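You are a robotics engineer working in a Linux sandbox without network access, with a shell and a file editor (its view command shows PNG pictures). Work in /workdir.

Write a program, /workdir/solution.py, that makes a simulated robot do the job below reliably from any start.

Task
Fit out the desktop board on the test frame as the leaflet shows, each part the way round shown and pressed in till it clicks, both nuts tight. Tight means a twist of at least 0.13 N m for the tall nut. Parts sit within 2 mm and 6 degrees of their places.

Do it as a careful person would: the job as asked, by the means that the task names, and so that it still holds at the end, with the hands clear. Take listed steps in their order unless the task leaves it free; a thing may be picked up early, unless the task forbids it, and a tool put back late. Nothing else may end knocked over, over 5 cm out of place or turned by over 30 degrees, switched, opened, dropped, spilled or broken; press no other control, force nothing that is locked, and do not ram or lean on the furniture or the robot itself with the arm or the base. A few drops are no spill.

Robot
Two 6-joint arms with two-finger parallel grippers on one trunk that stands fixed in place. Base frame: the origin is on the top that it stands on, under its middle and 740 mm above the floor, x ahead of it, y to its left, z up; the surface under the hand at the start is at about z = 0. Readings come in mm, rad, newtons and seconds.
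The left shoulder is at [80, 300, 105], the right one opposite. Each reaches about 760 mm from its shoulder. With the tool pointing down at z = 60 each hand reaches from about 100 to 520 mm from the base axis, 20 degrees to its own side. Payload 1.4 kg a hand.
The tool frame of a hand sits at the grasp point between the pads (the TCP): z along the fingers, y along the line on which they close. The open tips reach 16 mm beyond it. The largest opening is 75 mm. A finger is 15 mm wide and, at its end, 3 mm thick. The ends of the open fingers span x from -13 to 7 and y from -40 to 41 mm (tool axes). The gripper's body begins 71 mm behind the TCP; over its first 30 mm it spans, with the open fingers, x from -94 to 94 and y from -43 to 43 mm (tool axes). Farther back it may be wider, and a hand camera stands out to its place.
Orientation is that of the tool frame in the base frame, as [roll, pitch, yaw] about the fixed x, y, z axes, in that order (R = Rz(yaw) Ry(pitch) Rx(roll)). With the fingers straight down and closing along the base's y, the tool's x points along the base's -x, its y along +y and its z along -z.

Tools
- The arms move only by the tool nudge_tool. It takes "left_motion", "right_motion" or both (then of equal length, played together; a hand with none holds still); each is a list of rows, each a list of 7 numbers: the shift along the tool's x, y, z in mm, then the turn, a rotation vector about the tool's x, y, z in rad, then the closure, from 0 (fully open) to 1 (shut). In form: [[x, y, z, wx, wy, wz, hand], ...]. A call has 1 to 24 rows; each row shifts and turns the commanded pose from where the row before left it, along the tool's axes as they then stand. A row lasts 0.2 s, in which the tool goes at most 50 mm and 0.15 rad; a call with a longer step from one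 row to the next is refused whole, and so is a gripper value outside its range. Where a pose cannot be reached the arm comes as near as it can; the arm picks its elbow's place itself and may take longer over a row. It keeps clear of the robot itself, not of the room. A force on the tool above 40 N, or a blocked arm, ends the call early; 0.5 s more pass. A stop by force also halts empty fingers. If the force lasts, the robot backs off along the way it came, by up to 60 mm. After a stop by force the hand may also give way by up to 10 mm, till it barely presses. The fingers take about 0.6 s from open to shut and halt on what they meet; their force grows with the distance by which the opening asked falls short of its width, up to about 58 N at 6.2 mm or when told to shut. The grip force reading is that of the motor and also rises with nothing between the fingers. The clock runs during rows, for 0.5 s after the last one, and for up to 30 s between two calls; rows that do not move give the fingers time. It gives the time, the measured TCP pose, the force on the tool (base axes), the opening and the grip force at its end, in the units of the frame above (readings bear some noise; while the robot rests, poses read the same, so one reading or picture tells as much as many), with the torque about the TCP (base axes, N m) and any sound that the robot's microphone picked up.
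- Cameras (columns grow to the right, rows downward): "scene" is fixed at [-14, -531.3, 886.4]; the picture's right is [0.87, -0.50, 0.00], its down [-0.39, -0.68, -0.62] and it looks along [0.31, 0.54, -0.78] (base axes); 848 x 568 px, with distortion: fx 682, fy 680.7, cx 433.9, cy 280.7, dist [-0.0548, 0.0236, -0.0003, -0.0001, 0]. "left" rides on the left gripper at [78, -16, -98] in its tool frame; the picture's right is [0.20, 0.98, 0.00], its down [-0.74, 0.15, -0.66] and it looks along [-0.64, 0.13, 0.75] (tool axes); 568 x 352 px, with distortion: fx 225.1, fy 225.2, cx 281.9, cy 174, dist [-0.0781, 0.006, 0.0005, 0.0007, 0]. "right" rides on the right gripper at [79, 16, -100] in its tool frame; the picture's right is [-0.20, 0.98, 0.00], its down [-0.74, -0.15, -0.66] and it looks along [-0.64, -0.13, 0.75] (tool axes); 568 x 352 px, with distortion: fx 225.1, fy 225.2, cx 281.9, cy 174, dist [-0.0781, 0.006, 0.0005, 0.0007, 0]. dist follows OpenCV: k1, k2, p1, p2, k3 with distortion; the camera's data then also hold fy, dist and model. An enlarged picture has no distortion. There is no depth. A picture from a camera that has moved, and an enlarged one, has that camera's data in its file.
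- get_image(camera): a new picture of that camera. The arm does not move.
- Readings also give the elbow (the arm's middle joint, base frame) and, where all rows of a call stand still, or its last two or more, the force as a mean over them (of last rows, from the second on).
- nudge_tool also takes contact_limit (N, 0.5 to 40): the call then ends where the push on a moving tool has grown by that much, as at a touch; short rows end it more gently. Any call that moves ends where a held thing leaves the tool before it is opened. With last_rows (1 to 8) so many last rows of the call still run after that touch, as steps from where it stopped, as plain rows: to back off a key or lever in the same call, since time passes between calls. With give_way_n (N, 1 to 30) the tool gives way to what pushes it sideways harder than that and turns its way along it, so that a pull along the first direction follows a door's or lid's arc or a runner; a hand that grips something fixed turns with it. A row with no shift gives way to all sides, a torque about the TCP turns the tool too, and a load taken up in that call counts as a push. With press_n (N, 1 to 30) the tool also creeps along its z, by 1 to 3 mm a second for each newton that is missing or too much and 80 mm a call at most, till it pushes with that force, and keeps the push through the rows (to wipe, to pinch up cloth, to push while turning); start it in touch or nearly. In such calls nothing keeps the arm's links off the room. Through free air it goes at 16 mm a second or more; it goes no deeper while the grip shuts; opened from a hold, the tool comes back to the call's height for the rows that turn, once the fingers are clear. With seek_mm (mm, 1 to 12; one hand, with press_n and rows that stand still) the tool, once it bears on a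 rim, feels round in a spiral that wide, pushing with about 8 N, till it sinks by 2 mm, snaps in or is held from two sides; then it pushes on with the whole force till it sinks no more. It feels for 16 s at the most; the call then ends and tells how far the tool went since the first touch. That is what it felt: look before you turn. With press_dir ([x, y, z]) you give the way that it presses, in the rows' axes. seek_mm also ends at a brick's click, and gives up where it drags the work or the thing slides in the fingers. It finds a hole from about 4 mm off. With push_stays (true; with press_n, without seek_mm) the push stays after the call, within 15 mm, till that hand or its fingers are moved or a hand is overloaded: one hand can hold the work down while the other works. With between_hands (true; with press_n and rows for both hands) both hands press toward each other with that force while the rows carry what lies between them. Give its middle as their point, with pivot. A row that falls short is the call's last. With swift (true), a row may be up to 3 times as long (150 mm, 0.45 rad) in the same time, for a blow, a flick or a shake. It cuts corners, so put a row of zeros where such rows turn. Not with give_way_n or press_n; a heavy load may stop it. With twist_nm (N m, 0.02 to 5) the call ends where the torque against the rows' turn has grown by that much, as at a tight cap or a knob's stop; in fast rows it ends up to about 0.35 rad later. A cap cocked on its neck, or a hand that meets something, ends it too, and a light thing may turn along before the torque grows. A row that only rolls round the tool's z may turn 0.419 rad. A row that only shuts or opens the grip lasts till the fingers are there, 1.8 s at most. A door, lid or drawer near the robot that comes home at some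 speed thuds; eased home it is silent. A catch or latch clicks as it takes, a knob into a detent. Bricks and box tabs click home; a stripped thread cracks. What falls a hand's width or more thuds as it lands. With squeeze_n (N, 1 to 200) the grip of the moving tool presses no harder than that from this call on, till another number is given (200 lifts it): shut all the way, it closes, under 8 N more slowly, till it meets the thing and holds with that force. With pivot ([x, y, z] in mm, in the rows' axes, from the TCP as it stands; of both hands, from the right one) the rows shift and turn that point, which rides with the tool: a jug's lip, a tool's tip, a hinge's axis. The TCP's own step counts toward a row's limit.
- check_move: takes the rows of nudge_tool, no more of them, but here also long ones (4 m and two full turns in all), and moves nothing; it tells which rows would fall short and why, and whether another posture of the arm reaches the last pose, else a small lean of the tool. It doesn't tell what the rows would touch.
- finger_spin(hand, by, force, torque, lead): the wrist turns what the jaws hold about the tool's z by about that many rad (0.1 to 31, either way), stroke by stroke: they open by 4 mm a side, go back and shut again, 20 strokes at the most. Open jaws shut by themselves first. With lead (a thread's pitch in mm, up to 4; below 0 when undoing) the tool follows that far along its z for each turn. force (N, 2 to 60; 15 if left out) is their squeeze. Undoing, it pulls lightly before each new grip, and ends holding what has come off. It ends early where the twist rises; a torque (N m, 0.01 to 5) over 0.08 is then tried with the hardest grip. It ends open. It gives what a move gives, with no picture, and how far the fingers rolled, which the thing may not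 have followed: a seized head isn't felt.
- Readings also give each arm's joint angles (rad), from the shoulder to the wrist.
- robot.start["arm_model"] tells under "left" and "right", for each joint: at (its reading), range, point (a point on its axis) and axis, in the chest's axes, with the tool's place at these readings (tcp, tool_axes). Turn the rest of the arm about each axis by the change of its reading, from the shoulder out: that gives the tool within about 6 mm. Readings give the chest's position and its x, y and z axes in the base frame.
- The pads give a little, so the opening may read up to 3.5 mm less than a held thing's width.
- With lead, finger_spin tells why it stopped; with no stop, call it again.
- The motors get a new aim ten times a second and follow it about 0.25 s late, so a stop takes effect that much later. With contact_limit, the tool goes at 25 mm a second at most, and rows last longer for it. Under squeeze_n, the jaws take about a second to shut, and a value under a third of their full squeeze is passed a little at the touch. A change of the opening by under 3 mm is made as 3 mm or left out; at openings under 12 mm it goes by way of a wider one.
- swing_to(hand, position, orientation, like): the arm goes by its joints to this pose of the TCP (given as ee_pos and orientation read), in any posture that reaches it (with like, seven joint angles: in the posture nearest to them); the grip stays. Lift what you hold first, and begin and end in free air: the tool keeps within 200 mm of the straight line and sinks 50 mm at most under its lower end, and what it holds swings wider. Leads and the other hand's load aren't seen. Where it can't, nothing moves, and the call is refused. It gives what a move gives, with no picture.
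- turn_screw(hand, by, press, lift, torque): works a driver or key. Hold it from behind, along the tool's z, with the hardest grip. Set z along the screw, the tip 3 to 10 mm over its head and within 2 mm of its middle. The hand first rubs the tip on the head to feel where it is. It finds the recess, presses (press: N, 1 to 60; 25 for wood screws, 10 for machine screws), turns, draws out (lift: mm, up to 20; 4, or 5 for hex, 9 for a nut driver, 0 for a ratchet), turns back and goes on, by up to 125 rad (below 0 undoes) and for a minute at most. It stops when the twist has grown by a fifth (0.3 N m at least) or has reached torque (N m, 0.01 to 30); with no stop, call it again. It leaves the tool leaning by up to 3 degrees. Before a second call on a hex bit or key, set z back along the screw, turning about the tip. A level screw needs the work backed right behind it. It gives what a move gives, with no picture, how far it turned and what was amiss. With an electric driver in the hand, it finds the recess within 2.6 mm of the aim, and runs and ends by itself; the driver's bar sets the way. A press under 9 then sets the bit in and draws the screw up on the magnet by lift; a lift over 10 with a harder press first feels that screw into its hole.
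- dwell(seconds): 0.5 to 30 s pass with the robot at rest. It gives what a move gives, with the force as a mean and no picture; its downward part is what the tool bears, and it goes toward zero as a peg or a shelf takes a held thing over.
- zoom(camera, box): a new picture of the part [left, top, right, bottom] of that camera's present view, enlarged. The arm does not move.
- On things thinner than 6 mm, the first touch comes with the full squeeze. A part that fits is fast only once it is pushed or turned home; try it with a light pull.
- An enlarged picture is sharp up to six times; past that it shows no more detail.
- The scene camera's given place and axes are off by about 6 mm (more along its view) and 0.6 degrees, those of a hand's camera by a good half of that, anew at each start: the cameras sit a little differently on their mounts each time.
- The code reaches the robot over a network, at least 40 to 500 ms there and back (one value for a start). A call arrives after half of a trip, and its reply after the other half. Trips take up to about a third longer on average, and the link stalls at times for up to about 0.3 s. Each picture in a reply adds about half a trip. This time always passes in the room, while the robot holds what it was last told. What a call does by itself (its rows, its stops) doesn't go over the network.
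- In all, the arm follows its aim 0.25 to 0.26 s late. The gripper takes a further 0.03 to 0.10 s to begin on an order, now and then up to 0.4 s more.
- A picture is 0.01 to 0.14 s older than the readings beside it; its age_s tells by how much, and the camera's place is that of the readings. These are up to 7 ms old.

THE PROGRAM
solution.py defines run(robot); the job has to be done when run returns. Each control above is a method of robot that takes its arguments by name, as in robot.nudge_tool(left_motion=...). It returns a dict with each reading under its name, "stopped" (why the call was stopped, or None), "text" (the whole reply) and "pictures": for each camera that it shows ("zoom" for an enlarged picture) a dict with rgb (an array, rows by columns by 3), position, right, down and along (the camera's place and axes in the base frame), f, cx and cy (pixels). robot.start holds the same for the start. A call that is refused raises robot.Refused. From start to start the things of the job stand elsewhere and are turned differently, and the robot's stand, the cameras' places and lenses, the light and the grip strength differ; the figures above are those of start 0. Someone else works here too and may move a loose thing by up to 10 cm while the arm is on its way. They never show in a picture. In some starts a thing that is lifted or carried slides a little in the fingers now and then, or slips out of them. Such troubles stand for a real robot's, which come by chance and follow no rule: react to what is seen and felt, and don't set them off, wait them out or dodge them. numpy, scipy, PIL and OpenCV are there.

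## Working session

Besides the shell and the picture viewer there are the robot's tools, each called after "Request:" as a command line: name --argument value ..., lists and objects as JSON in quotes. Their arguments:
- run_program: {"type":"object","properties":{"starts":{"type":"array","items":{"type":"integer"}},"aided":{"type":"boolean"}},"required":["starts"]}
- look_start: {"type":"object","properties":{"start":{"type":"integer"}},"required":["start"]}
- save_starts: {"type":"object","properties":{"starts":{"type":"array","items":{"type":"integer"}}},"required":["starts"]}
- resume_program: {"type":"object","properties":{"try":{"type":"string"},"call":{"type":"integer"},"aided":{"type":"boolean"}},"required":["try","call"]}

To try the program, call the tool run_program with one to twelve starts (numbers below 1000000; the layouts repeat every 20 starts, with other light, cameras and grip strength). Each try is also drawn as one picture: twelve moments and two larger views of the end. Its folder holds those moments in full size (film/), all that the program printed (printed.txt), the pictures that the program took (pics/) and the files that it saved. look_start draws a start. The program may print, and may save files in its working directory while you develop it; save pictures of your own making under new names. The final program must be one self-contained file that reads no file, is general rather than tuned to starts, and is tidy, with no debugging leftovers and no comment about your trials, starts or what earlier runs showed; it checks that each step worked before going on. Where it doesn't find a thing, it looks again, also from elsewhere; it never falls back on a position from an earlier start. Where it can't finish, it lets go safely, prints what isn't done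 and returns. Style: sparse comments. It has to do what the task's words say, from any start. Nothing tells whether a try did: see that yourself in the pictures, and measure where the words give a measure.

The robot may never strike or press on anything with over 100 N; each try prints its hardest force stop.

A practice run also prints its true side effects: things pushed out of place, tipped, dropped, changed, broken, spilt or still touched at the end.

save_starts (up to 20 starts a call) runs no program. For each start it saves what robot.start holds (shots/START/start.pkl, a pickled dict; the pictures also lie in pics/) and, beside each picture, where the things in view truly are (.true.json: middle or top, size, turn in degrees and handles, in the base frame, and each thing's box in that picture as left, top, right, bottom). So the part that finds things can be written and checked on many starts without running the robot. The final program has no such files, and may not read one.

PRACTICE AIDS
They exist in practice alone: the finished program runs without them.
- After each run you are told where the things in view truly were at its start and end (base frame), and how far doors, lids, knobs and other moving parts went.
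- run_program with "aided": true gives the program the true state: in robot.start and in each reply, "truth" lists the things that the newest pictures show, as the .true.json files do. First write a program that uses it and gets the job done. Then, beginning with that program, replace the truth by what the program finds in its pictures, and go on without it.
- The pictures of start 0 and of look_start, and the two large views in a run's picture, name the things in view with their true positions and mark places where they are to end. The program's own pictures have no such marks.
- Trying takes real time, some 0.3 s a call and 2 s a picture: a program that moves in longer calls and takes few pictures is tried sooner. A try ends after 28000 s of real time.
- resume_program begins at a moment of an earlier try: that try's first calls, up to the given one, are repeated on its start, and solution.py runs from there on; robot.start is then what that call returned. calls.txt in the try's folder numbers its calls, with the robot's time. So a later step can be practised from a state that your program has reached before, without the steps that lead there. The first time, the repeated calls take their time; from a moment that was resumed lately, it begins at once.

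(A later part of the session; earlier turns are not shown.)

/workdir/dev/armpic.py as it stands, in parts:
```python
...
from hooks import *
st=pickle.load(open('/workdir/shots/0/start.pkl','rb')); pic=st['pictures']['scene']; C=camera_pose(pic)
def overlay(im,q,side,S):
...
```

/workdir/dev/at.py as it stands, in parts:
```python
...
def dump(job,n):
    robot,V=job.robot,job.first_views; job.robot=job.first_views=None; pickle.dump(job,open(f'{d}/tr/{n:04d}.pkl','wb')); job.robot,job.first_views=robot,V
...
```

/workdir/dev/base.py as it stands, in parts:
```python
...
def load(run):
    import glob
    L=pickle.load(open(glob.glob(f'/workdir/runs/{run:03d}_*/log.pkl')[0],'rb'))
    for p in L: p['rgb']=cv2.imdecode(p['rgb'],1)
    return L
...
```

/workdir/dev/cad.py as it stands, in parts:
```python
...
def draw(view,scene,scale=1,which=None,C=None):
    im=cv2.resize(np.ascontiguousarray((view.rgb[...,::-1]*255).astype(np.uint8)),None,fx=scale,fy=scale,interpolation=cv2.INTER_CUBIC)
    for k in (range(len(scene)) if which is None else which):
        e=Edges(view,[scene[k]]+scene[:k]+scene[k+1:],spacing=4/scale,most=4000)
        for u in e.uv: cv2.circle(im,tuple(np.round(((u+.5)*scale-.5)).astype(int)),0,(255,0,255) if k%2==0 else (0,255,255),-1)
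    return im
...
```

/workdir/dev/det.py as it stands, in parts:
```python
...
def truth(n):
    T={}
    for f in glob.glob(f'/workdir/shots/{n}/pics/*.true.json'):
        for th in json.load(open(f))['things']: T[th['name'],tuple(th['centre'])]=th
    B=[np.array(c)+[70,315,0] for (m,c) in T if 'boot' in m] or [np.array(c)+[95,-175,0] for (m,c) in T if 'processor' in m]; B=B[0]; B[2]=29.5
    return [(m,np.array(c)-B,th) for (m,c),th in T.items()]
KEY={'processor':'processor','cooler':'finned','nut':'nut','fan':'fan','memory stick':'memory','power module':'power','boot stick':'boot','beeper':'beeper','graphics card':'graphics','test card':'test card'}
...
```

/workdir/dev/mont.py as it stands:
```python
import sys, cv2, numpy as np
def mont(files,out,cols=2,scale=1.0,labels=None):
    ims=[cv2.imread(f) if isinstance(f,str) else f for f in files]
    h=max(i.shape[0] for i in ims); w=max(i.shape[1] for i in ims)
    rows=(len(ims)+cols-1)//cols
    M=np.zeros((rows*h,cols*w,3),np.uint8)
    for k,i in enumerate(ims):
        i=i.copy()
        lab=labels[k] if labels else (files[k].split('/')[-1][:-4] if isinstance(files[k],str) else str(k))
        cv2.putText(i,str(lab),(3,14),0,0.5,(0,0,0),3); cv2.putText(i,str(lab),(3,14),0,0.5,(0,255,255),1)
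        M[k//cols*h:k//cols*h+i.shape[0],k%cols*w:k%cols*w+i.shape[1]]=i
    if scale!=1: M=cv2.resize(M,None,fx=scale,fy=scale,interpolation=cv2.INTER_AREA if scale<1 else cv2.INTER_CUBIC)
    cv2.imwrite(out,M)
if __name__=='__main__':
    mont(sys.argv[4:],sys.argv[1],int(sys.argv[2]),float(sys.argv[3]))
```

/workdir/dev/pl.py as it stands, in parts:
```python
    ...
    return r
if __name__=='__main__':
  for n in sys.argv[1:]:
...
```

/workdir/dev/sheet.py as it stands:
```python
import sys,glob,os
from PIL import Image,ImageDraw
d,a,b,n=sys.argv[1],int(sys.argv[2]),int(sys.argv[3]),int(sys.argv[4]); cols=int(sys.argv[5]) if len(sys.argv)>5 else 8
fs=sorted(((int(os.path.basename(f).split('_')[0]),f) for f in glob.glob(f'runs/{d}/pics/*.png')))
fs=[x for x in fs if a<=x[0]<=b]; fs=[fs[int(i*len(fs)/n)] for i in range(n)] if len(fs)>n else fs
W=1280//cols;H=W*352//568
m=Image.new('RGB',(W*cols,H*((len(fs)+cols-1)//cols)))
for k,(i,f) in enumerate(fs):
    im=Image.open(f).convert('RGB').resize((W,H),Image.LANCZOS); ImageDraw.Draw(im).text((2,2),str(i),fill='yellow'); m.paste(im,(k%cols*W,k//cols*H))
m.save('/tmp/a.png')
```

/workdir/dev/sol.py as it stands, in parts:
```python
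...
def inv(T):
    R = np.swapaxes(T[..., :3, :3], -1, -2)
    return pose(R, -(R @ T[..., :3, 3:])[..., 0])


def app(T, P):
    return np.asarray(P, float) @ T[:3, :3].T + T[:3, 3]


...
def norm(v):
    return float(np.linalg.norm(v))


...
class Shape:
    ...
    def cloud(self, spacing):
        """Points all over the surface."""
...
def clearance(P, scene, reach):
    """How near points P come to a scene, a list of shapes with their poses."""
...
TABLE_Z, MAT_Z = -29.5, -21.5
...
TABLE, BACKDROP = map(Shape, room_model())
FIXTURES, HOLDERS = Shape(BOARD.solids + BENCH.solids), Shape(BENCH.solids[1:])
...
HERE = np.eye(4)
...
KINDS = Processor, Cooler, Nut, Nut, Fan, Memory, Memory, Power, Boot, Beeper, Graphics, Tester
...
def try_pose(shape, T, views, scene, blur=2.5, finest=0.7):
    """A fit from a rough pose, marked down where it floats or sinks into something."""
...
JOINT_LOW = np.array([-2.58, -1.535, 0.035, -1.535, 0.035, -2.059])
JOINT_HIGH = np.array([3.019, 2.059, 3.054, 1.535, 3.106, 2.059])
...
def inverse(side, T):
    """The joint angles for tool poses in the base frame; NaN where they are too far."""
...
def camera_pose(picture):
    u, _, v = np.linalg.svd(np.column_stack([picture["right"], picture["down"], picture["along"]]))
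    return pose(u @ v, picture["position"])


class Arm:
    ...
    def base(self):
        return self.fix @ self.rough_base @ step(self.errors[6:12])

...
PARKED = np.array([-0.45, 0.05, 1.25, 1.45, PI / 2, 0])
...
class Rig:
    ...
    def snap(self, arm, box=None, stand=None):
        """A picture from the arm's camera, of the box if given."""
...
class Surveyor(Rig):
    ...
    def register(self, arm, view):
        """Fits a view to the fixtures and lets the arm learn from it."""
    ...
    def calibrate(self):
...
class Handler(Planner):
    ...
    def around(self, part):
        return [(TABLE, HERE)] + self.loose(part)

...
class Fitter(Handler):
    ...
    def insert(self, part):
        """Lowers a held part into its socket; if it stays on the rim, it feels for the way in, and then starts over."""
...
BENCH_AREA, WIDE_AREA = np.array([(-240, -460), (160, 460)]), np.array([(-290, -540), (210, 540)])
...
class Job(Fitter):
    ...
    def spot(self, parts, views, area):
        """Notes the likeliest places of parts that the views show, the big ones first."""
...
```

View /tmp/a.png

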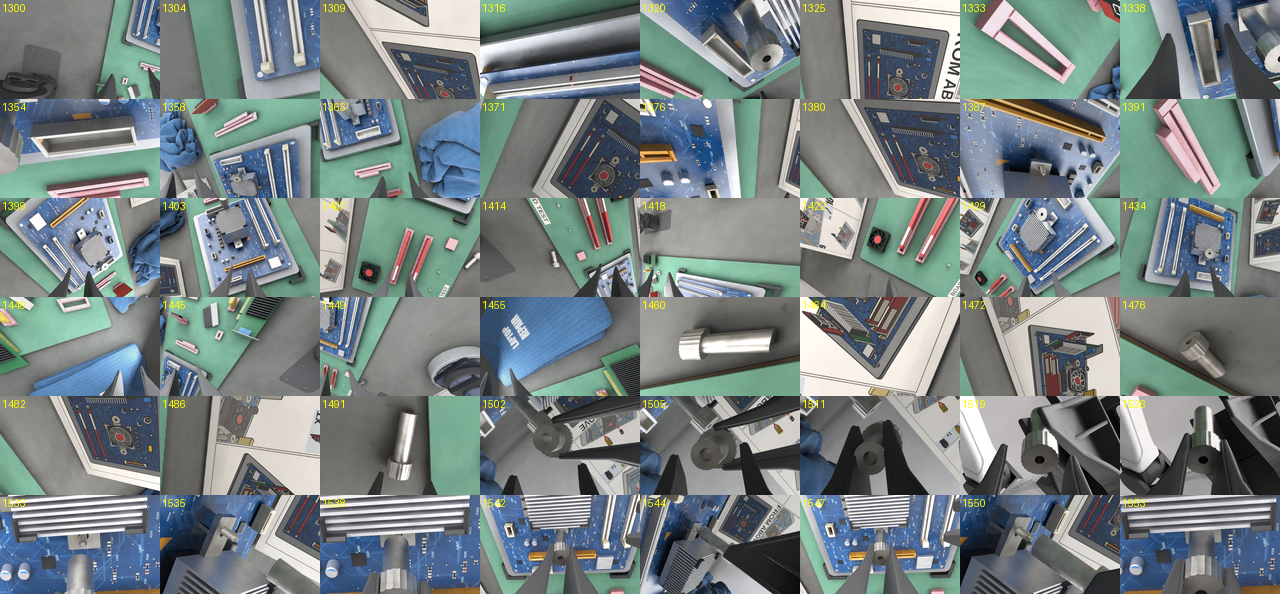

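```bash
cd /workdir; python3 dev/sheet.py 032_start108 1085 1200 30 6
```

```text
(no output)
```

View /tmp/a.png

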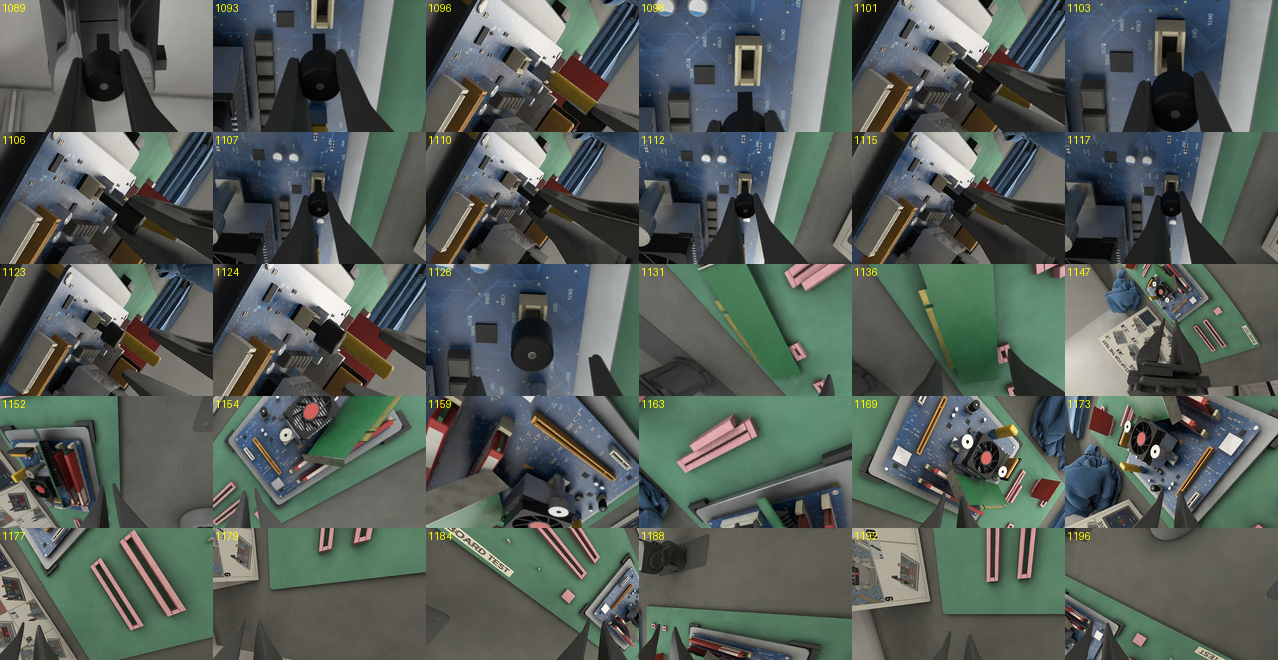

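```bash
cd /workdir
ls runs/032_start110/pics | sort -n | head -24 | tr '\n' ' '; cat runs/032_start110/pics/1044_zoom.json; echo; cat runs/032_start110/pics/000_left.json; echo; sed -n 1,140p src/d_vision.py; grep -n "def ground" -A8 src/b_models.py; ls runs/00[789]_*/survey.pkl runs/028_*/first.pkl 2>/dev/null | wc -l
```

```text
000_left.json 000_left.png 000_right.json 000_right.png 000_scene.json 000_scene.png 003_left.json 003_left.png 006_zoom.json 006_zoom.png 008_zoom.json 008_zoom.png 009_left.json 009_left.png 011_left.json 011_left.png 012_left.json 012_left.png 015_zoom.json 015_zoom.png 017_zoom.json 017_zoom.png 020_zoom.json 020_zoom.png {"position": [171.7, 268.7, 117.7], "right": [0.2692, 0.5095, -0.8173], "down": [0.8291, 0.3091, 0.4659], "along": [0.49, -0.803, -0.3393], "f": 632.1, "cx": -127.2, "cy": 421.1, "age_s": 0.042}
{"position": [320.2, 280.9, 230.7], "right": [-0.2059, 0.9786, -0.0078], "down": [0.7345, 0.1599, 0.6595], "along": [0.6466, 0.13, -0.7517], "f": 225.1, "cx": 281.9, "cy": 174.0, "fy": 225.2, "dist": [-0.0781, 0.006, 0.0005, 0.0007, 0], "model": "radial", "age_s": 0.036}


# ---------------------------------------------------------------- vision

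POSE_NOISE = np.repeat([0.4, 0.002], 3)


def shading(normals):
    return 0.68 + 0.32 * normals[:, 2:]


class Camera:
    """A pinhole camera at pose C."""

    def __init__(self, C, f, size=(568, 352), c=None):
        self.C, self.f, self.size = C, f, np.array(size, float)
        self.c = self.size / 2 if c is None else np.array(c, float)

    def pixels(self, P):
        return P[..., :2] / np.maximum(P[..., 2:], 1.0) * self.f + self.c

    def project(self, P):
        return self.pixels(app(inv(self.C), P))

    def inside(self, uv, margin=0.0):
        return np.all((uv >= margin) & (uv <= self.size - 1 - margin), -1)

    def cast(self, uv, scene):
        """For each pixel the depth, the index in the scene, the colour and the normal of what it shows."""
        rays = np.c_[(uv - self.c) / self.f, np.ones(len(uv))]
        depth, which = np.full(len(uv), 1e5), np.full(len(uv), -1)
        colour, normal = np.full((len(uv), 3), np.nan), np.zeros((len(uv), 3))
        if not len(uv):
            return depth, which, colour, normal
        first, last = uv.min(0), uv.max(0)
        for k, (shape, T) in enumerate(scene):
            M = inv(self.C) @ T
            P = app(M, shape.V)
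            corners = self.pixels(P)
            low, high = np.minimum.reduceat(corners, shape.starts), np.maximum.reduceat(corners, shape.starts)
            shown = np.all((low <= last) & (high >= first), 1) & (np.maximum.reduceat(P[:, 2], shape.starts) > 1)
            N = shape.N @ M[:3, :3].T
            D = shape.D + N @ M[:3, 3]
            for s in np.flatnonzero(shown):
                f0, f1 = shape.spans[s][2:]
                i = np.flatnonzero((uv[:, 0] >= low[s, 0]) & (uv[:, 0] <= high[s, 0])
                                   & (uv[:, 1] >= low[s, 1]) & (uv[:, 1] <= high[s, 1]))
                if not len(i):
                    continue
                slope = rays[i] @ N[f0:f1].T
                t = D[f0:f1] / np.where(slope == 0, 1e-12, slope)
                entry = np.where(slope < 0, t, -1e9)
                face, near = entry.argmax(1), entry.max(1)
                hit = (near <= np.where(slope >= 0, t, 1e9).min(1)) & (near > 0) & (near < depth[i] + 1e-4)
                i, face = i[hit], face[hit] + f0
                depth[i], which[i], colour[i] = near[hit], k, shape.colours[face]
                normal[i] = shape.N[face] @ T[:3, :3].T
        return depth, which, colour * shading(normal), normal


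class View(Camera):
    """An undistorted picture. Views of one stand share the error of their pose, whose spread is doubt."""

    def __init__(self, picture, C, gain=1.0):
        rgb = np.ascontiguousarray(picture["rgb"])
        super().__init__(C, float(picture["f"]), rgb.shape[1::-1], (picture["cx"], picture["cy"]))
        if picture.get("dist") is not None:
            K = np.array([[self.f, 0, self.c[0]], [0, self.f, self.c[1]], [0, 0, 1]])
            rgb = cv2.undistort(rgb, K, np.array(picture["dist"], float))
        self.rgb = cv2.GaussianBlur(rgb.astype(np.float32) * np.float32(gain / 255), (0, 0), 0.7)
        self.stand, self.doubt, self.rough = object(), np.diag(POSE_NOISE * 1.5), C
        self.own, self.others = [], []

    def hidden_by(self):
        return [(shape, self.C @ T) for shape, T in self.own] + self.others

    def read(self, uv):
        uv = np.asarray(uv, np.float32)
        flat = uv.reshape(-1, 2)
        padded = np.resize(flat, (len(flat) // 512 + 1, 512, 2))
        out = cv2.remap(self.rgb, padded, None, cv2.INTER_LINEAR, borderMode=cv2.BORDER_REPLICATE)
        return out.reshape(-1, 3)[:len(flat)].reshape(*uv.shape[:-1], 3)


class Edges:
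    """Points on the visible edges of the first thing in a scene, and the picture's edges near them."""

    def __init__(self, view, scene, spacing=5.0, most=900):
        shape, T = scene[0]
        self.view, M = view, inv(view.C) @ T
        front = (shape.N @ inv(M)[:3, 3] > shape.D)[shape.faces].sum(1)
        P = app(M, shape.V)
        e = np.flatnonzero((front > 0) & ~(shape.smooth & (front == 2)) & (P[shape.E, 2].min(1) > 20))
        ends = view.pixels(P)[shape.E[e]]
        run = ends[:, 1] - ends[:, 0]
        length = np.linalg.norm(run, axis=1)
        count = np.minimum(length / spacing + np.arange(len(e)) * 0.618 % 1, 600).astype(int)
        k = np.repeat(np.arange(len(e)), count)
        t = (np.arange(len(k)) - np.repeat(np.cumsum(count) - count, count) + 0.5) / count[k]
        ab = shape.E[e[k]]
        X = shape.V[ab[:, 0]] * (1 - t[:, None]) + shape.V[ab[:, 1]] * t[:, None]
        Q = app(M, X)
        uv, n = view.pixels(Q), run[k][:, ::-1] * [1, -1] / length[k, None]
        i = np.flatnonzero(view.inside(uv, 4))
        if len(i) > 2 * most:
            i = i[np.linspace(0, len(i) - 1, 2 * most).astype(int)]
        m = len(i)
        depth, which, colour, normal = view.cast(np.vstack([uv[i], uv[i] + 1.2 * n[i], uv[i] - 1.2 * n[i]]), scene)
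        z, a, b = Q[i, 2], slice(m, 2 * m), slice(2 * m, 3 * m)
        contrast = colour[a] - colour[b]
        strength = np.nan_to_num(np.linalg.norm(contrast, axis=1), nan=0.25)
        crease = np.sum(normal[a] * normal[b], 1) < 0.85
        jump = abs(depth[a] - depth[b]) > 2.5
        covered = ((which[a] > 0) & (depth[a] < z - 2)) | ((which[b] > 0) & (depth[b] < z - 2))
        keep = (depth[:m] > z - 0.15) & ~covered & ((which[a] == 0) | (which[b] == 0))
        keep &= (strength > 0.03) | crease | jump
        i = i[keep]
        self.X, self.uv, self.n, self.ends, self.t = X[i], uv[i], n[i], ab[i], t[i]
        self.contrast = np.nan_to_num(contrast[keep]) * (not shape.shiny)
        self.weight = np.clip(0.25 + 2.5 * strength[keep], 0, 1)
        self.scale = view.f / max(float(np.median(z)) if m else 1e3, 1.0)

    def rate(self, g, i=slice(None)):
        """How well colour gradients g (points by candidates by 3) pass for these edges, from 0 to 1."""
        size = np.linalg.norm(g, axis=-1) + 1e-6
        want = np.linalg.norm(self.contrast[i], axis=1)[:, None] + 1e-6
        agree = np.einsum("ikc,ic->ik", g, self.contrast[i]) / size / want
        sure = np.clip((want - 0.1) / 0.3, 0, 0.9)
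        return size / (size + 0.03 + 0.08 * want) * (1 - sure + sure * np.clip(agree, 0, 1))

    def search(self, reach):
        reach = int(np.clip(np.ceil(reach), 3, 80))
        s = np.arange(-reach - 2, reach + 3.0)
        line, along = self.uv[:, None] + s[:, None] * self.n[:, None], self.n[:, None, ::-1] * [1.3, -1.3]
        profile = (self.view.read(line - along) + self.view.read(line) + self.view.read(line + along)) / 3
        g = profile[:, 2:] - profile[:, :-2]
        size = np.linalg.norm(g, axis=2)
        a, b, c = size[:, :-2], size[:, 1:-1], size[:, 2:]
        score = np.where((b > a) & (b >= c) & (b > 0.018) & self.view.inside(line[:, 2:-2], 1),
                         self.rate(g[:, 1:-1]), 0)
124:def ground(x, y):
125-    on_mat = (abs(x - MAT_X) < MAT_SIZE[0] / 2) & (abs(y) < MAT_SIZE[1] / 2)
126-    return np.select([(abs(x) < 87) & (abs(y) < 103), (abs(x) < 102) & (abs(y) < 120), on_mat], [2, -8, MAT_Z], TABLE_Z)
30
```

```bash
cd /workdir; sed -n 140,239p src/d_vision.py; cat dev/dbg.py | head -50; sed -n 100,126p src/b_models.py
```

```text
                         self.rate(g[:, 1:-1]), 0)
        offset = s[2:-2] + np.clip(0.5 * (a - c) / np.minimum(a - 2 * b + c, -1e-9), -0.5, 0.5)
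        best = np.argsort(-score * np.exp(-0.5 * (offset / reach) ** 2), 1)[:, :4]
        self.score = np.take_along_axis(score, best, 1)
        self.aims = np.sum(self.uv * self.n, 1)[:, None] + np.take_along_axis(offset, best, 1)
        return self

    def pull(self, M, blur):
        """Weighted misfits in pixels at the camera-from-thing pose M, and their slopes for a small step of M."""
        Q = app(M, self.X)
        miss = np.sum(self.view.pixels(Q) * self.n, 1)[:, None] - self.aims
        like = self.score ** 2 * np.exp(-0.5 * (miss / blur) ** 2)
        total = like.sum(1)
        g = np.c_[self.n, -np.sum(self.n * Q[:, :2], 1) / Q[:, 2]] * (self.view.f / Q[:, 2:]) @ M[:3, :3]
        return (np.sum(like * miss, 1) / (total + 1e-12), self.weight * total / (total + 0.04),
                np.c_[g, np.cross(self.X, g)])

    def match(self, M, blur=1.3):
        """The weight of the points that lie on an edge of the picture, and that of all."""
        miss = np.sum(self.view.pixels(app(M, self.X)) * self.n, 1)[:, None] - self.aims
        hit = np.max(np.minimum(self.score / 0.55, 1) * np.exp(-0.5 * (miss / blur) ** 2), 1, initial=0)
        return np.array([hit @ self.weight, self.weight.sum()])

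    def slide(self, reach):
        """The shift in the picture, of up to reach pixels, that puts most points on edges."""
        if len(self.X) < 10:
            return np.zeros(2)
        i = np.linspace(0, len(self.X) - 1, min(len(self.X), 260)).astype(int)
        stride = max(1.0, reach / 16)
        grid = np.arange(-reach, reach + 0.1, stride)
        moves = np.stack(np.meshgrid(grid, grid), -1).reshape(-1, 2)
        at, n = self.uv[i, None] + moves, self.n[i, None] * max(1.0, 0.7 * stride)
        fit = self.rate(self.view.read(at + n) - self.view.read(at - n), i) * self.view.inside(at)
        total = self.weight[i] @ fit ** 2
        return moves[np.argmax(total * (1 - 0.06 * np.sum(moves ** 2, 1) / reach ** 2))]


def solve(edges, relative, x, blurs):
    """Gauss-Newton: the values x, of unit spread, for which relative(x) lays the edges on the pictures."""
    for blur in blurs:
        now = relative(x)
        moved = np.array([relative(x + 1e-4 * d) for d in np.eye(len(x))])
        H, b = np.eye(len(x)), x.copy()
        for k, (e, M) in enumerate(zip(edges, now)):
            if len(e.X):
                D = inv(M) @ moved[:, k]
                px = max(blur * e.scale, 0.9)
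                miss, weight, J = e.pull(M, px)
                J = J @ np.c_[D[:, :3, 3], D[:, 2, 1], D[:, 0, 2], D[:, 1, 0]].T / 1e-4
                weight = weight / (1.2 + 0.6 * px) ** 2
                H, b = H + J.T @ (J * weight[:, None]), b + J.T @ (miss * weight)
        x = x - np.linalg.solve(H, b)
    return x, np.linalg.inv(H)


def stages(start, end=0.25):
    """Blurs in mm, from coarse to fine."""
    return np.geomspace(max(start, end), end, 2 + int(np.log(max(start / end, 1)) / np.log(1.9)))


def share(matches):
    hit, total = np.sum([np.zeros(2), *matches], 0)
    return hit / (total + 3)


def fit_camera(view, doubt, blur, scene):
    """Moves a view so that the fixtures lie on its picture. Gives the share of edges met, and the covariance."""
    start, x = view.C, np.zeros(6)
    for b in stages(blur, 0.3):
        edges = Edges(view, [(FIXTURES, HERE)] + scene + view.hidden_by())
        x, covariance = solve([edges.search(2.5 * b * edges.scale)], lambda x: [inv(start @ step(doubt @ x))], x,
                              [b, b, 0.8 * b, 0.6 * b])
        view.C = start @ step(doubt @ x)
    return share([edges.match(inv(view.C))]), doubt @ covariance @ doubt.T


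def greenness(rgb):
    return np.log((rgb[..., 1] + 0.02) / (np.maximum(rgb[..., 0], rgb[..., 2]) + 0.02))


def plane(low, high, cell, z):
    x, y = np.meshgrid(*(np.arange(a, b, cell) for a, b in zip(low, high)), indexing="ij")
    return np.stack([x, y, np.broadcast_to(z, x.shape)], -1)


def find_mat(view):
    """Where the green mat with the test frame on it seems to lie, as a level pose."""
    cell, span = 4.0, np.array([200, 300])
    P = plane(-span - 220, span + 220, cell, MAT_Z)
    uv = view.project(P)
    seen = np.clip((greenness(view.read(uv)) - 0.07) / 0.04, -1, 1) * view.inside(uv)
    best = []
    for yaw in np.radians(np.arange(-18, 19, 2)):
        x, y = np.moveaxis(plane(-span, span, cell, 0) @ rz(yaw), -1, 0)[:2]
        green = (ground(x, y) == MAT_Z) & ((abs(x) > 104) | (abs(y) > 124))
        score = cv2.matchTemplate(seen.astype(np.float32), np.where(green, 1, -0.5).astype(np.float32), cv2.TM_CCORR)
        i = np.unravel_index(score.argmax(), score.shape)
        best.append((score[i], yaw, *(np.array(i) * cell - 220)))
    _, yaw, x, y = max(best)
    return pose(rz(yaw), (x, y, 0))
import sys,time; sys.path.insert(0,'/workdir/dev')
import sol
from sol import *
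from proxy import *
from mont import mont
np.set_printoptions(precision=2,suppress=True,linewidth=170)
def draw(view,scene,scale=1,which=None,text=None):
    im=cv2.resize(np.ascontiguousarray((np.clip(view.rgb[...,::-1],0,1)*255).astype(np.uint8)),None,fx=scale,fy=scale,interpolation=cv2.INTER_CUBIC)
    for k in (range(len(scene)) if which is None else which):
        e=Edges(view,[scene[k]]+scene[:k]+scene[k+1:],spacing=4/scale,most=4000)
        for u in e.uv: cv2.circle(im,tuple(np.round(((u+.5)*scale-.5)).astype(int)),0,(255,0,255) if k%2==0 else (0,255,255),-1)
    if text: cv2.putText(im,text,(3,im.shape[0]-6),0,.5,(0,0,0),3); cv2.putText(im,text,(3,im.shape[0]-6),0,.5,(0,255,255),1)
    return im
def tw(T): v=twist(T); return np.r_[v[:3],np.degrees(v[3:])]
def wrap(owner,name,after):
    f=getattr(owner,name)
    def g(*a,**k):
        t=time.process_time(); r=f(*a,**k); after(r,time.process_time()-t,*a,**k); return r
    setattr(owner,name,g)
def plot(panels,W=1300,H=170,out='/tmp/a.png'):
    """panels: list of list of (x,y,line)"""
    ims=[]; cols=[(200,60,0),(0,100,240),(0,160,0),(160,0,160)]
    for P in panels:
        im=np.full((H,W,3),255,np.uint8); X=np.concatenate([p[0] for p in P]); Y=np.concatenate([p[1] for p in P])
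        for (x,y,line),c in zip(P,cols):
            uv=np.int32(np.c_[50+(np.array(x)-X.min())/np.ptp(X)*(W-60),H-8-(np.array(y)-Y.min())/max(np.ptp(Y),1e-9)*(H-16)])
            if line: cv2.polylines(im,[uv],False,c,1,cv2.LINE_AA)
            for u in uv: cv2.circle(im,tuple(map(int,u)),2,c,-1)
        for v,y in((Y.max(),14),(Y.min(),H-4)): cv2.putText(im,f'{v:.2f}',(0,y),0,.4,(0,0,0))
        im[-1]=0; ims.append(im)
    cv2.imwrite(out,np.vstack(ims))
def hand_model(side, opening, own=False, slack=0.0):
    """A gripper in its tool frame, with the room it takes to open by slack; for its own camera, without the camera."""
    return Shape(finger_model(-1, opening, slack / 2) + finger_model(1, opening, slack / 2)
                 + body_model(side)[:1 if own else None])


def finger_cloud():
    finger = Shape(finger_model(1, 0))
    return np.vstack([P[(P[:, 2] > z0) & (P[:, 2] <= z1)] for P, z0, z1 in (
        (finger.cloud(2.5), 4, 99), (finger.cloud(5), -25, 4), (finger.cloud(11), -99, -25))])


BOARD, BENCH, STAND = Shape(board_model()), Shape(bench_model()), Shape(stand_model())
TABLE, BACKDROP = map(Shape, room_model())
FIXTURES, HOLDERS = Shape(BOARD.solids + BENCH.solids), Shape(BENCH.solids[1:])
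FINGER_CLOUD, BODY_CLOUD = finger_cloud(), {side: Shape(body_model(side)).cloud(14) for side in (-1, 1)}
HERE = np.eye(4)


def hand_cloud(side, opening):
    finger = FINGER_CLOUD + opening / 2 * EY
    return np.vstack([finger, finger * [1, -1, 1], BODY_CLOUD[side]])


def ground(x, y):
    on_mat = (abs(x - MAT_X) < MAT_SIZE[0] / 2) & (abs(y) < MAT_SIZE[1] / 2)
    return np.select([(abs(x) < 87) & (abs(y) < 103), (abs(x) < 102) & (abs(y) < 120), on_mat], [2, -8, MAT_Z], TABLE_Z)
```

```bash
cd /workdir; cat > dev/off.py <<'E'
"""Rebuilds the calibration of a self-contained try from its saved pictures. off.job(run) -> Off"""
import sys,os,glob,json; sys.path.insert(0,'/workdir/dev')
from dbg import *
from PIL import Image
START=pickle.load(open('/workdir/shots/0/start.pkl','rb'))
class Dummy:
    start=START
class Off(Job):
    def __init__(self,run):
        super().__init__(Dummy); self.robot=None
        self.files={int(os.path.basename(f).split('_')[0]):f for f in glob.glob(f'/workdir/runs/{run}/pics/*.json')}; del self.files[0]
        self.n=0
        for a in self.arms: a.q=PARKED.copy(); a.lens={k:v for k,v in a.lens.items()}
    def picture(self,n):
        f=self.files[n]; p=json.load(open(f)); p['rgb']=np.array(Image.open(f[:-5]+'.png').convert('RGB')); return p
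    def call(self,control,camera=None,**k):
        self.n=min(n for n in self.files if n>self.n); p=self.picture(self.n); arm=getattr(self,camera)
        assert ('zoom' in self.files[self.n])==(control=='zoom'),(self.n,control)
        arm.reading=camera_pose(p)@inv(arm.stated_mount); arm.q=inverse(arm.side,arm.reading)
        return {'pictures':{'zoom':p,camera:p}}
    def visit(self,*a,**k): pass
    def park(self,arm): arm.q=PARKED.copy()
    def jaws(self,arm,o,**k): arm.opening=o
    def shoot(self,arm,points,spare=8,stand=None): return self.snap(arm,[0,0,1,1],stand)
    def view(self,n,arm=None,reg=True,opening=75):
        best=None
        for a in [arm] if arm else self.arms:
            a.other.q=PARKED.copy(); a.opening=opening
            q=inverse(a.side,camera_pose(self.picture(n))@inv(a.stated_mount))
            if not np.all((q>JOINT_LOW)&(q<JOINT_HIGH)): continue
            self.n=n-1; v=self.snap(a,[0,0,1,1] if 'zoom' in self.files[n] else None); v.n=n; v.reg=False
            if not reg: return v
            v.reg=self.register(a,v)
            if v.reg: return v
            best=best or v
        return best
def job(run):
    f=f'/workdir/dev/offc/{run}.pkl'
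    if os.path.exists(f): r=pickle.load(open(f,'rb'))
    else:
        r=Off(run); r.views=r.calibrate(); r.last=r.n
        for v in r.views: v.rgb=v.rgb.astype(np.float16)
        os.makedirs('/workdir/dev/offc',exist_ok=True); pickle.dump(r,open(f,'wb'))
    for v in r.views: v.rgb=v.rgb.astype(np.float32)
    seats=[p.seat for p in r.things]; r.things=[K() for K in KINDS]
    for p,s in zip(r.things,seats): p.seat=s
    return r
if __name__=='__main__':
    import off
    for run in sys.argv[1:]:
        try: r=off.job(run); print(run,len(r.views),r.last,[len(a.sightings) for a in r.arms],flush=True)
        except Exception as e: print(run,'ERR',repr(e))
E
time python3 dev/off.py 032_start110 032_start108
```

```text
032_start110 18 70 [10, 10]
032_start108 18 69 [10, 10]
real	0m14.265s
user	0m13.676s
sys	0m0.708s
```

```bash
cd /workdir; (python3 dev/off.py $(cd runs; ls -d 031_*) > /tmp/o1 2>&1 & python3 dev/off.py $(cd runs; ls -d 032_*) > /tmp/o2 2>&1; wait); cat /tmp/o1 /tmp/o2 | tr '\n' ';'; python3 -c "
import json; t=json.load(open('/workdir/shots/10/pics/000_scene.true.json')); print(str(t)[:700])"; cat dev/det.py | head -50
```

```text
031_start80 18 74 [10, 10];031_start82 18 70 [10, 10];031_start83 18 73 [10, 10];031_start84 18 71 [10, 10];031_start86 18 72 [10, 10];031_start93 18 69 [10, 10];031_start94 18 73 [10, 10];031_start96 18 72 [10, 10];031_start98 18 67 [10, 10];031_start99 18 68 [10, 10];032_start101 18 73 [10, 10];032_start105 18 69 [10, 10];032_start107 18 70 [10, 10];032_start108 18 69 [10, 10];032_start109 18 87 [10, 10];032_start110 18 70 [10, 10];032_start111 18 73 [10, 10];032_start112 18 70 [10, 10];032_start115 18 69 [10, 10];032_start117 18 70 [10, 10];{'time_s': 0.0, 'things': [{'name': 'desktop processor', 'centre': [260.0, 175.0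, 18.0], 'size': [38.0, 38.0, 4.0], 'yaw': -90.0, 'tilt': 0, 'foot_top_z': [16.0, 20.0], 'box': [382, 235, 409, 255]}, {'name': 'finned cooler', 'centre': [440.0, 200.0, 25.0], 'size': [94.0, 54.0, 34.0], 'yaw': -90.0, 'tilt': 0, 'foot_top_z': [8.0, 42.0], 'box': [460, 188, 500, 230]}, {'name': 'tall nut', 'centre': [187.0, 194.0, 7.0], 'size': [17.0, 17.0, 44.0], 'yaw': -30.0, 'tilt': 85, 'foot_top_z': [-6.0, 20.0], 'box': [347, 244, 357, 266]}, {'name': 'tall nut', 'centre': [212.0, 47.0, 13.0], 'size': [17.0, 17.0, 44.0], 'yaw': -101.0, 'tilt': 90, 'foot_top_z': [2.0, 24.0], 'box': [382, 299, 410, 313]}, {'nam
import sys,glob,json; sys.path.insert(0,'/workdir/dev')
from dbg import *
def survey(n):
    f=sorted(glob.glob(f'/workdir/runs/*_start{n}/survey.pkl'))[-1]
    V,L,R=pickle.load(open(f,'rb'))
    for v in V: v.rgb=v.rgb.astype(np.float32)
    return V,L,R
def truth(n):
    T={}
    for f in glob.glob(f'/workdir/shots/{n}/pics/*.true.json'):
        for th in json.load(open(f))['things']: T[th['name'],tuple(th['centre'])]=th
    B=[np.array(c)+[70,315,0] for (m,c) in T if 'boot' in m] or [np.array(c)+[95,-175,0] for (m,c) in T if 'processor' in m]; B=B[0]; B[2]=29.5
    return [(m,np.array(c)-B,th) for (m,c),th in T.items()]
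KEY={'processor':'processor','cooler':'finned','nut':'nut','fan':'fan','memory stick':'memory','power module':'power','boot stick':'boot','beeper':'beeper','graphics card':'graphics','test card':'test card'}
def detect(n,verbose=True):
    V,L,R=survey(n); TR=truth(n); t=time.time()
    rel=Relief(V,(-240,-460),(160,460)); P=rel.P
    allowed=np.float32((abs(P[...,0])>100)|(abs(P[...,1])>118))
    parts=[K() for K in KINDS]; scene=[(TABLE,HERE)]; out=[]
    for p in sorted(parts,key=lambda p:-np.prod(p.shape.high-p.shape.low)):
        F=search(p,rel,None,scene,allowed); f=F[0]; p.T=f.T; p.fit=f; scene=scene+[(p.shape,p.T)]
        c=app(f.T,p.shape.centre); tr=[(norm(c-x),th) for m,x,th in TR if KEY[p.name] in m]
        d,th=min(tr,key=lambda a:a[0]) if tr else (-1,{'tilt':-1})
        tilt=np.degrees(angle(f.T[:3,2],EZ))
        other=[g for g in F if gap(g.T@shift(p.shape.centre),f.T@shift(p.shape.centre))[0]>12]
        bad=d>7 or abs(tilt-th['tilt'])>12
        if bad or verbose or p.name in('nut','beeper'): out.append(f"{p.name[:4]}{'!' if bad else ''} {f.quality:.2f}/{other[0].quality if other else 0:.2f}"+(f"(d{d:.0f} t{tilt:.0f}/{th['tilt']} e{f.edges:.2f} c{f.colours:.2f})" if bad or verbose else ''))
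    print(n,f'{time.time()-t:.0f}s',' '.join(out),flush=True)
    pickle.dump([p.T for p in parts],open(f'/workdir/dev/det/{n}.pkl','wb'))
    return parts,V,rel
if __name__=='__main__':
    for n in sys.argv[1:]: detect(int(n),len(sys.argv)<3)
```

```bash
cd /workdir; cat > dev/d2.py <<'E'
"""first-survey detection on rebuilt tries: rank of the true place among each part's guesses"""
import sys; sys.path.insert(0,'/workdir/dev')
import off
from det import *
def go(run,verbose=False):
    r=off.job(run); n=int(run.split('start')[1])%20; TR=truth(n); t=time.time()
    seen={}; s0=sol.search
    def s1(part,*a): seen[part]=F=s0(part,*a); return F
    sol.search=s1; r.spot(r.things,r.views,BENCH_AREA); sol.search=s0; out=[]
    for p in r.things:
        tr=[x for m,x,th in TR if KEY[p.name] in m]
        d=lambda T:min([norm(app(T,p.shape.centre)-x) for x in tr],default=-1)
        G=[T for T in [p.T]+p.guesses if T is not None]; rank=next((k for k,T in enumerate(G) if d(T)<9),None)
        F=seen[p]; good=[f for f in F if d(f.T)<9]; bad=[f for f in F if d(f.T)>20]
        q=lambda F:max(F,key=lambda f:f.quality) if F else None
        g,b=q(good),q(bad)
        if rank!=0 or p.name in('nut','beeper'):
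            out.append(f"{p.name[:3]}{'' if rank==0 else '!'+str(rank)} "+(f"{g.quality:.2f}(e{g.edges:.2f}c{g.colours:.2f})#{F.index(g)}" if g else '-')+(f"/{b.quality:.2f}" if b else ''))
            if verbose and rank!=0:
                for f in sorted(F,key=lambda f:-f.quality)[:9]: print('   ',p.name,app(f.T,p.shape.centre).round(),f'q{f.quality:.2f} e{f.edges:.2f} c{f.colours:.2f} d{d(f.T):.0f}')
    print(run[9:],f'{time.time()-t:.0f}s',' '.join(out),flush=True); return r
if __name__=='__main__':
    for run in sys.argv[1:]: go(run,len(sys.argv)==2)
E
python3 dev/d2.py 032_start110;  (python3 dev/d2.py $(cd runs; ls -d 031_*) > /tmp/o1 2>&1 & python3 dev/d2.py $(cd runs; ls -d 032_*) > /tmp/o2 2>&1; wait); cat /tmp/o1 /tmp/o2
```

```text
110 45s nut 0.64(e0.82c0.62)#2/0.50 nut 0.56(e0.74c0.57)#13/0.50 bee 0.59(e0.87c0.46)#1/0.32
80 53s nut 0.71(e0.86c0.68)#2/0.51 nut 0.67(e0.85c0.62)#2/0.51 bee 0.52(e0.81c0.42)#3/0.34
82 47s nut 0.61(e0.78c0.61)#7/0.51 nut 0.60(e0.73c0.68)#2/0.51 bee 0.57(e0.84c0.46)#5/0.42
83 53s nut 0.65(e0.80c0.65)#2/0.48 nut!5 0.42(e0.59c0.50)#2/0.48 bee 0.62(e0.73c0.72)#1/0.35
84 52s nut 0.68(e0.84c0.66)#2/0.52 nut 0.66(e0.81c0.66)#2/0.52 bee 0.53(e0.95c0.31)#1/0.44
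86 54s nut 0.63(e0.80c0.62)#3/0.54 nut 0.60(e0.82c0.54)#2/0.54 bee 0.55(e0.74c0.56)#3/0.40
93 48s nut 0.60(e0.75c0.64)#2/0.49 nut 0.54(e0.74c0.53)#12/0.49 bee 0.53(e0.80c0.44)#4/0.36
94 45s nut 0.67(e0.88c0.58)#3/0.53 nut 0.60(e0.79c0.57)#2/0.53 bee 0.69(e0.91c0.58)#2/0.45
96 51s nut!2 0.50(e0.77c0.43)#15/0.55 nut!1 0.50(e0.77c0.43)#12/0.51 bee 0.67(e0.82c0.66)#1/0.42
98 58s nut 0.69(e0.89c0.61)#2/0.50 nut 0.66(e0.85c0.60)#31/0.50 bee 0.54(e0.84c0.41)#1/0.36
99 52s nut 0.75(e0.90c0.69)#2/0.50 nut 0.52(e0.71c0.54)#3/0.50 bee 0.58(e0.75c0.60)#9
101 52s nut 0.56(e0.73c0.59)#2/0.51 nut 0.56(e0.70c0.64)#2/0.51 bee 0.65(e0.89c0.52)#3/0.37
105 49s nut 0.66(e0.85c0.61)#2/0.49 nut 0.61(e0.78c0.60)#2/0.49 bee 0.56(e0.76c0.54)#1/0.38
107 52s nut 0.67(e0.82c0.67)#2/0.51 nut 0.54(e0.72c0.56)#4/0.51 bee 0.58(e0.72c0.64)#4/0.38
108 54s nut 0.71(e0.88c0.65)#3/0.50 nut 0.59(e0.77c0.60)#2/0.50 bee 0.73(e0.86c0.72)#3/0.38
109 53s nut 0.67(e0.90c0.56)#18/0.54 nut 0.63(e0.81c0.61)#3/0.54 bee 0.57(e0.92c0.38)#15/0.38
110 53s nut 0.64(e0.82c0.62)#2/0.50 nut 0.56(e0.74c0.57)#13/0.50 bee 0.59(e0.87c0.46)#1/0.32
111 51s nut 0.59(e0.79c0.57)#6/0.50 nut 0.55(e0.73c0.57)#2/0.50 bee 0.64(e0.93c0.47)#7/0.40
112 47s nut 0.72(e0.86c0.70)#2/0.50 nut 0.54(e0.70c0.58)#3/0.50 bee 0.71(e0.80c0.79)#3/0.41
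115 48s nut!2 0.50(e0.64c0.59)#3/0.54 nut!2 0.50(e0.64c0.59)#3/0.56 bee 0.68(e0.92c0.54)#1/0.38
117 51s nut!1 0.54(e0.69c0.61)#3/0.54 nut 0.54(e0.69c0.61)#3/0.48 bee 0.64(e0.92c0.49)#1/0.37
```

```bash
cd /workdir; cat > /tmp/n1.py <<'E'
import sys; sys.path.insert(0,'/workdir/dev')
import off
from det import *
r=off.job('032_start110'); X=[x for m,x,th in truth(10) if 'nut' in m][0]; print(X)
a=r.left; L=[]
for n in sorted(r.files):
    if 396<n<1490:
        p=r.picture(n) if 0 else off.json.load(open(r.files[n]))
        if p['f']<520: continue
        C=a.base@camera_pose(p); Q=app(inv(C),X); uv=Q[:2]/Q[2]*p['f']+[p['cx'],p['cy']]
        if Q[2]>0 and abs(uv[0]-284)<200 and abs(uv[1]-176)<150 and norm(Q)<280: L.append(n)
print(L)
ims=[cv2.imread(r.files[n][:-5]+'.png') for n in L[:12]]; mont(ims,'/tmp/a.png',4,0.55,[str(n) for n in L[:12]])
E
python3 /tmp/n1.py
```

```text
[-168.   194.   -22.5]
[412, 414, 465, 467, 1028, 1042, 1044, 1460, 1474, 1476]
```

View /tmp/a.png

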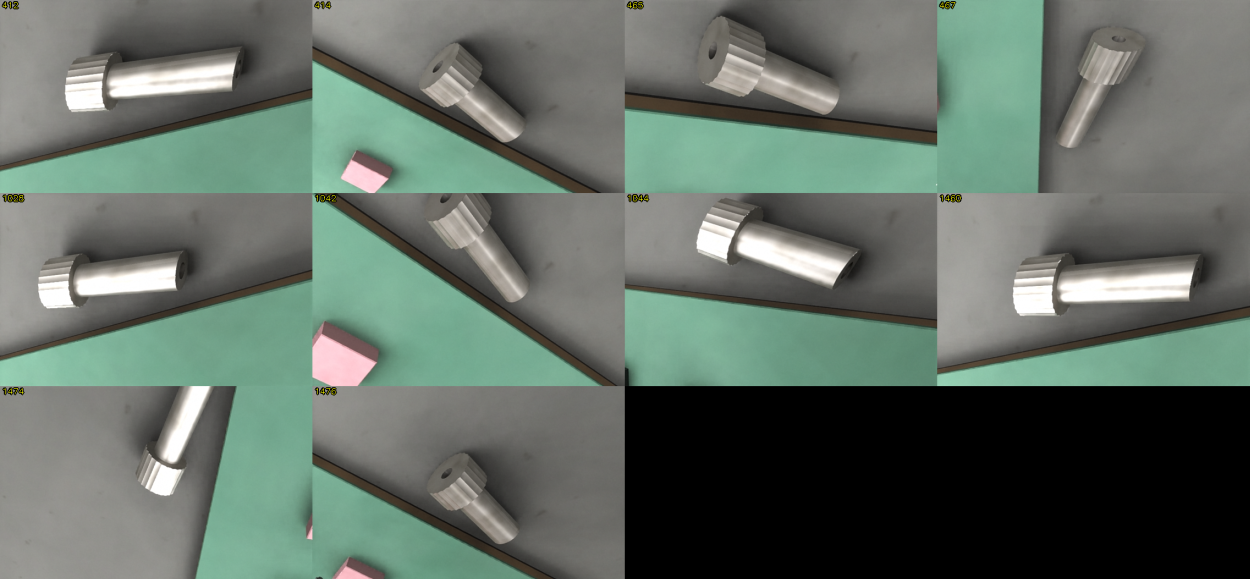

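```bash
cd /workdir; cat > /tmp/n2.py <<'E'
import sys; sys.path.insert(0,'/workdir/dev')
import off
from det import *
r=off.job('032_start110'); r.spot(r.things,r.views,BENCH_AREA); X=[x for m,x,th in truth(10) if 'nut' in m][0]
p=min([t for t in r.things if t.name=='nut'],key=lambda t:norm(t.T[:3,3]-X)); print(app(p.T,p.shape.centre),p.T[:3,2],MAT_Z,TABLE_Z)
pickle.dump(p.T,open('/tmp/nT.pkl','wb')); ims=[]
for pair in (412,414),(465,467),(1042,1044),(1474,1476):
    V=[r.view(n,r.left,False) for n in pair]
    for blur in 2.5,5:
        f=try_pose(p.shape,p.T,V,r.around(p),blur,0.3)
        room=clearance(app(f.T,p.shape.cloud(4)),[(TABLE,HERE),(FIXTURES,HERE)],20)
        print(pair,blur,f'e{f.edges:.2f} c{f.colours:.2f} t{f.trust:.2f} room{room:.1f}',app(f.T,p.shape.centre),f.T[:3,2])
        if blur==2.5 and len(ims)<4: ims+=[draw(v,[(p.shape,f.T),(FIXTURES,HERE)],1,None,str(v.n)) for v in V]
mont(ims,'/tmp/a.png',2,1,['']*8)
E
python3 /tmp/n2.py
```

```text
[-166.7   194.01  -17.96] [-0.23 -0.92  0.32] -21.5 -29.5
(412, 414) 2.5 e0.46 c0.52 t0.46 room-2.7 [-167.76  195.43  -20.28] [-0.25 -0.91  0.33]
(412, 414) 5 e0.51 c0.50 t0.51 room-3.0 [-169.    195.59  -19.44] [-0.35 -0.86  0.38]
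(465, 467) 2.5 e0.49 c0.51 t0.49 room-3.4 [-166.21  195.6   -20.16] [-0.21 -0.91  0.35]
(465, 467) 5 e0.46 c0.50 t0.46 room-3.2 [-166.9   194.05  -19.21] [-0.27 -0.88  0.39]
(1042, 1044) 2.5 e0.37 c0.53 t0.37 room-4.4 [-166.68  195.86  -21.17] [-0.17 -0.92  0.35]
(1042, 1044) 5 e0.41 c0.50 t0.38 room-5.5 [-167.66  196.65  -19.15] [-0.17 -0.85  0.5 ]
(1474, 1476) 2.5 e0.53 c0.51 t0.53 room-0.5 [-167.32  195.17  -18.86] [-0.3  -0.92  0.27]
(1474, 1476) 5 e0.47 c0.51 t0.47 room-0.7 [-167.39  196.25  -18.46] [-0.3  -0.91  0.3 ]
```

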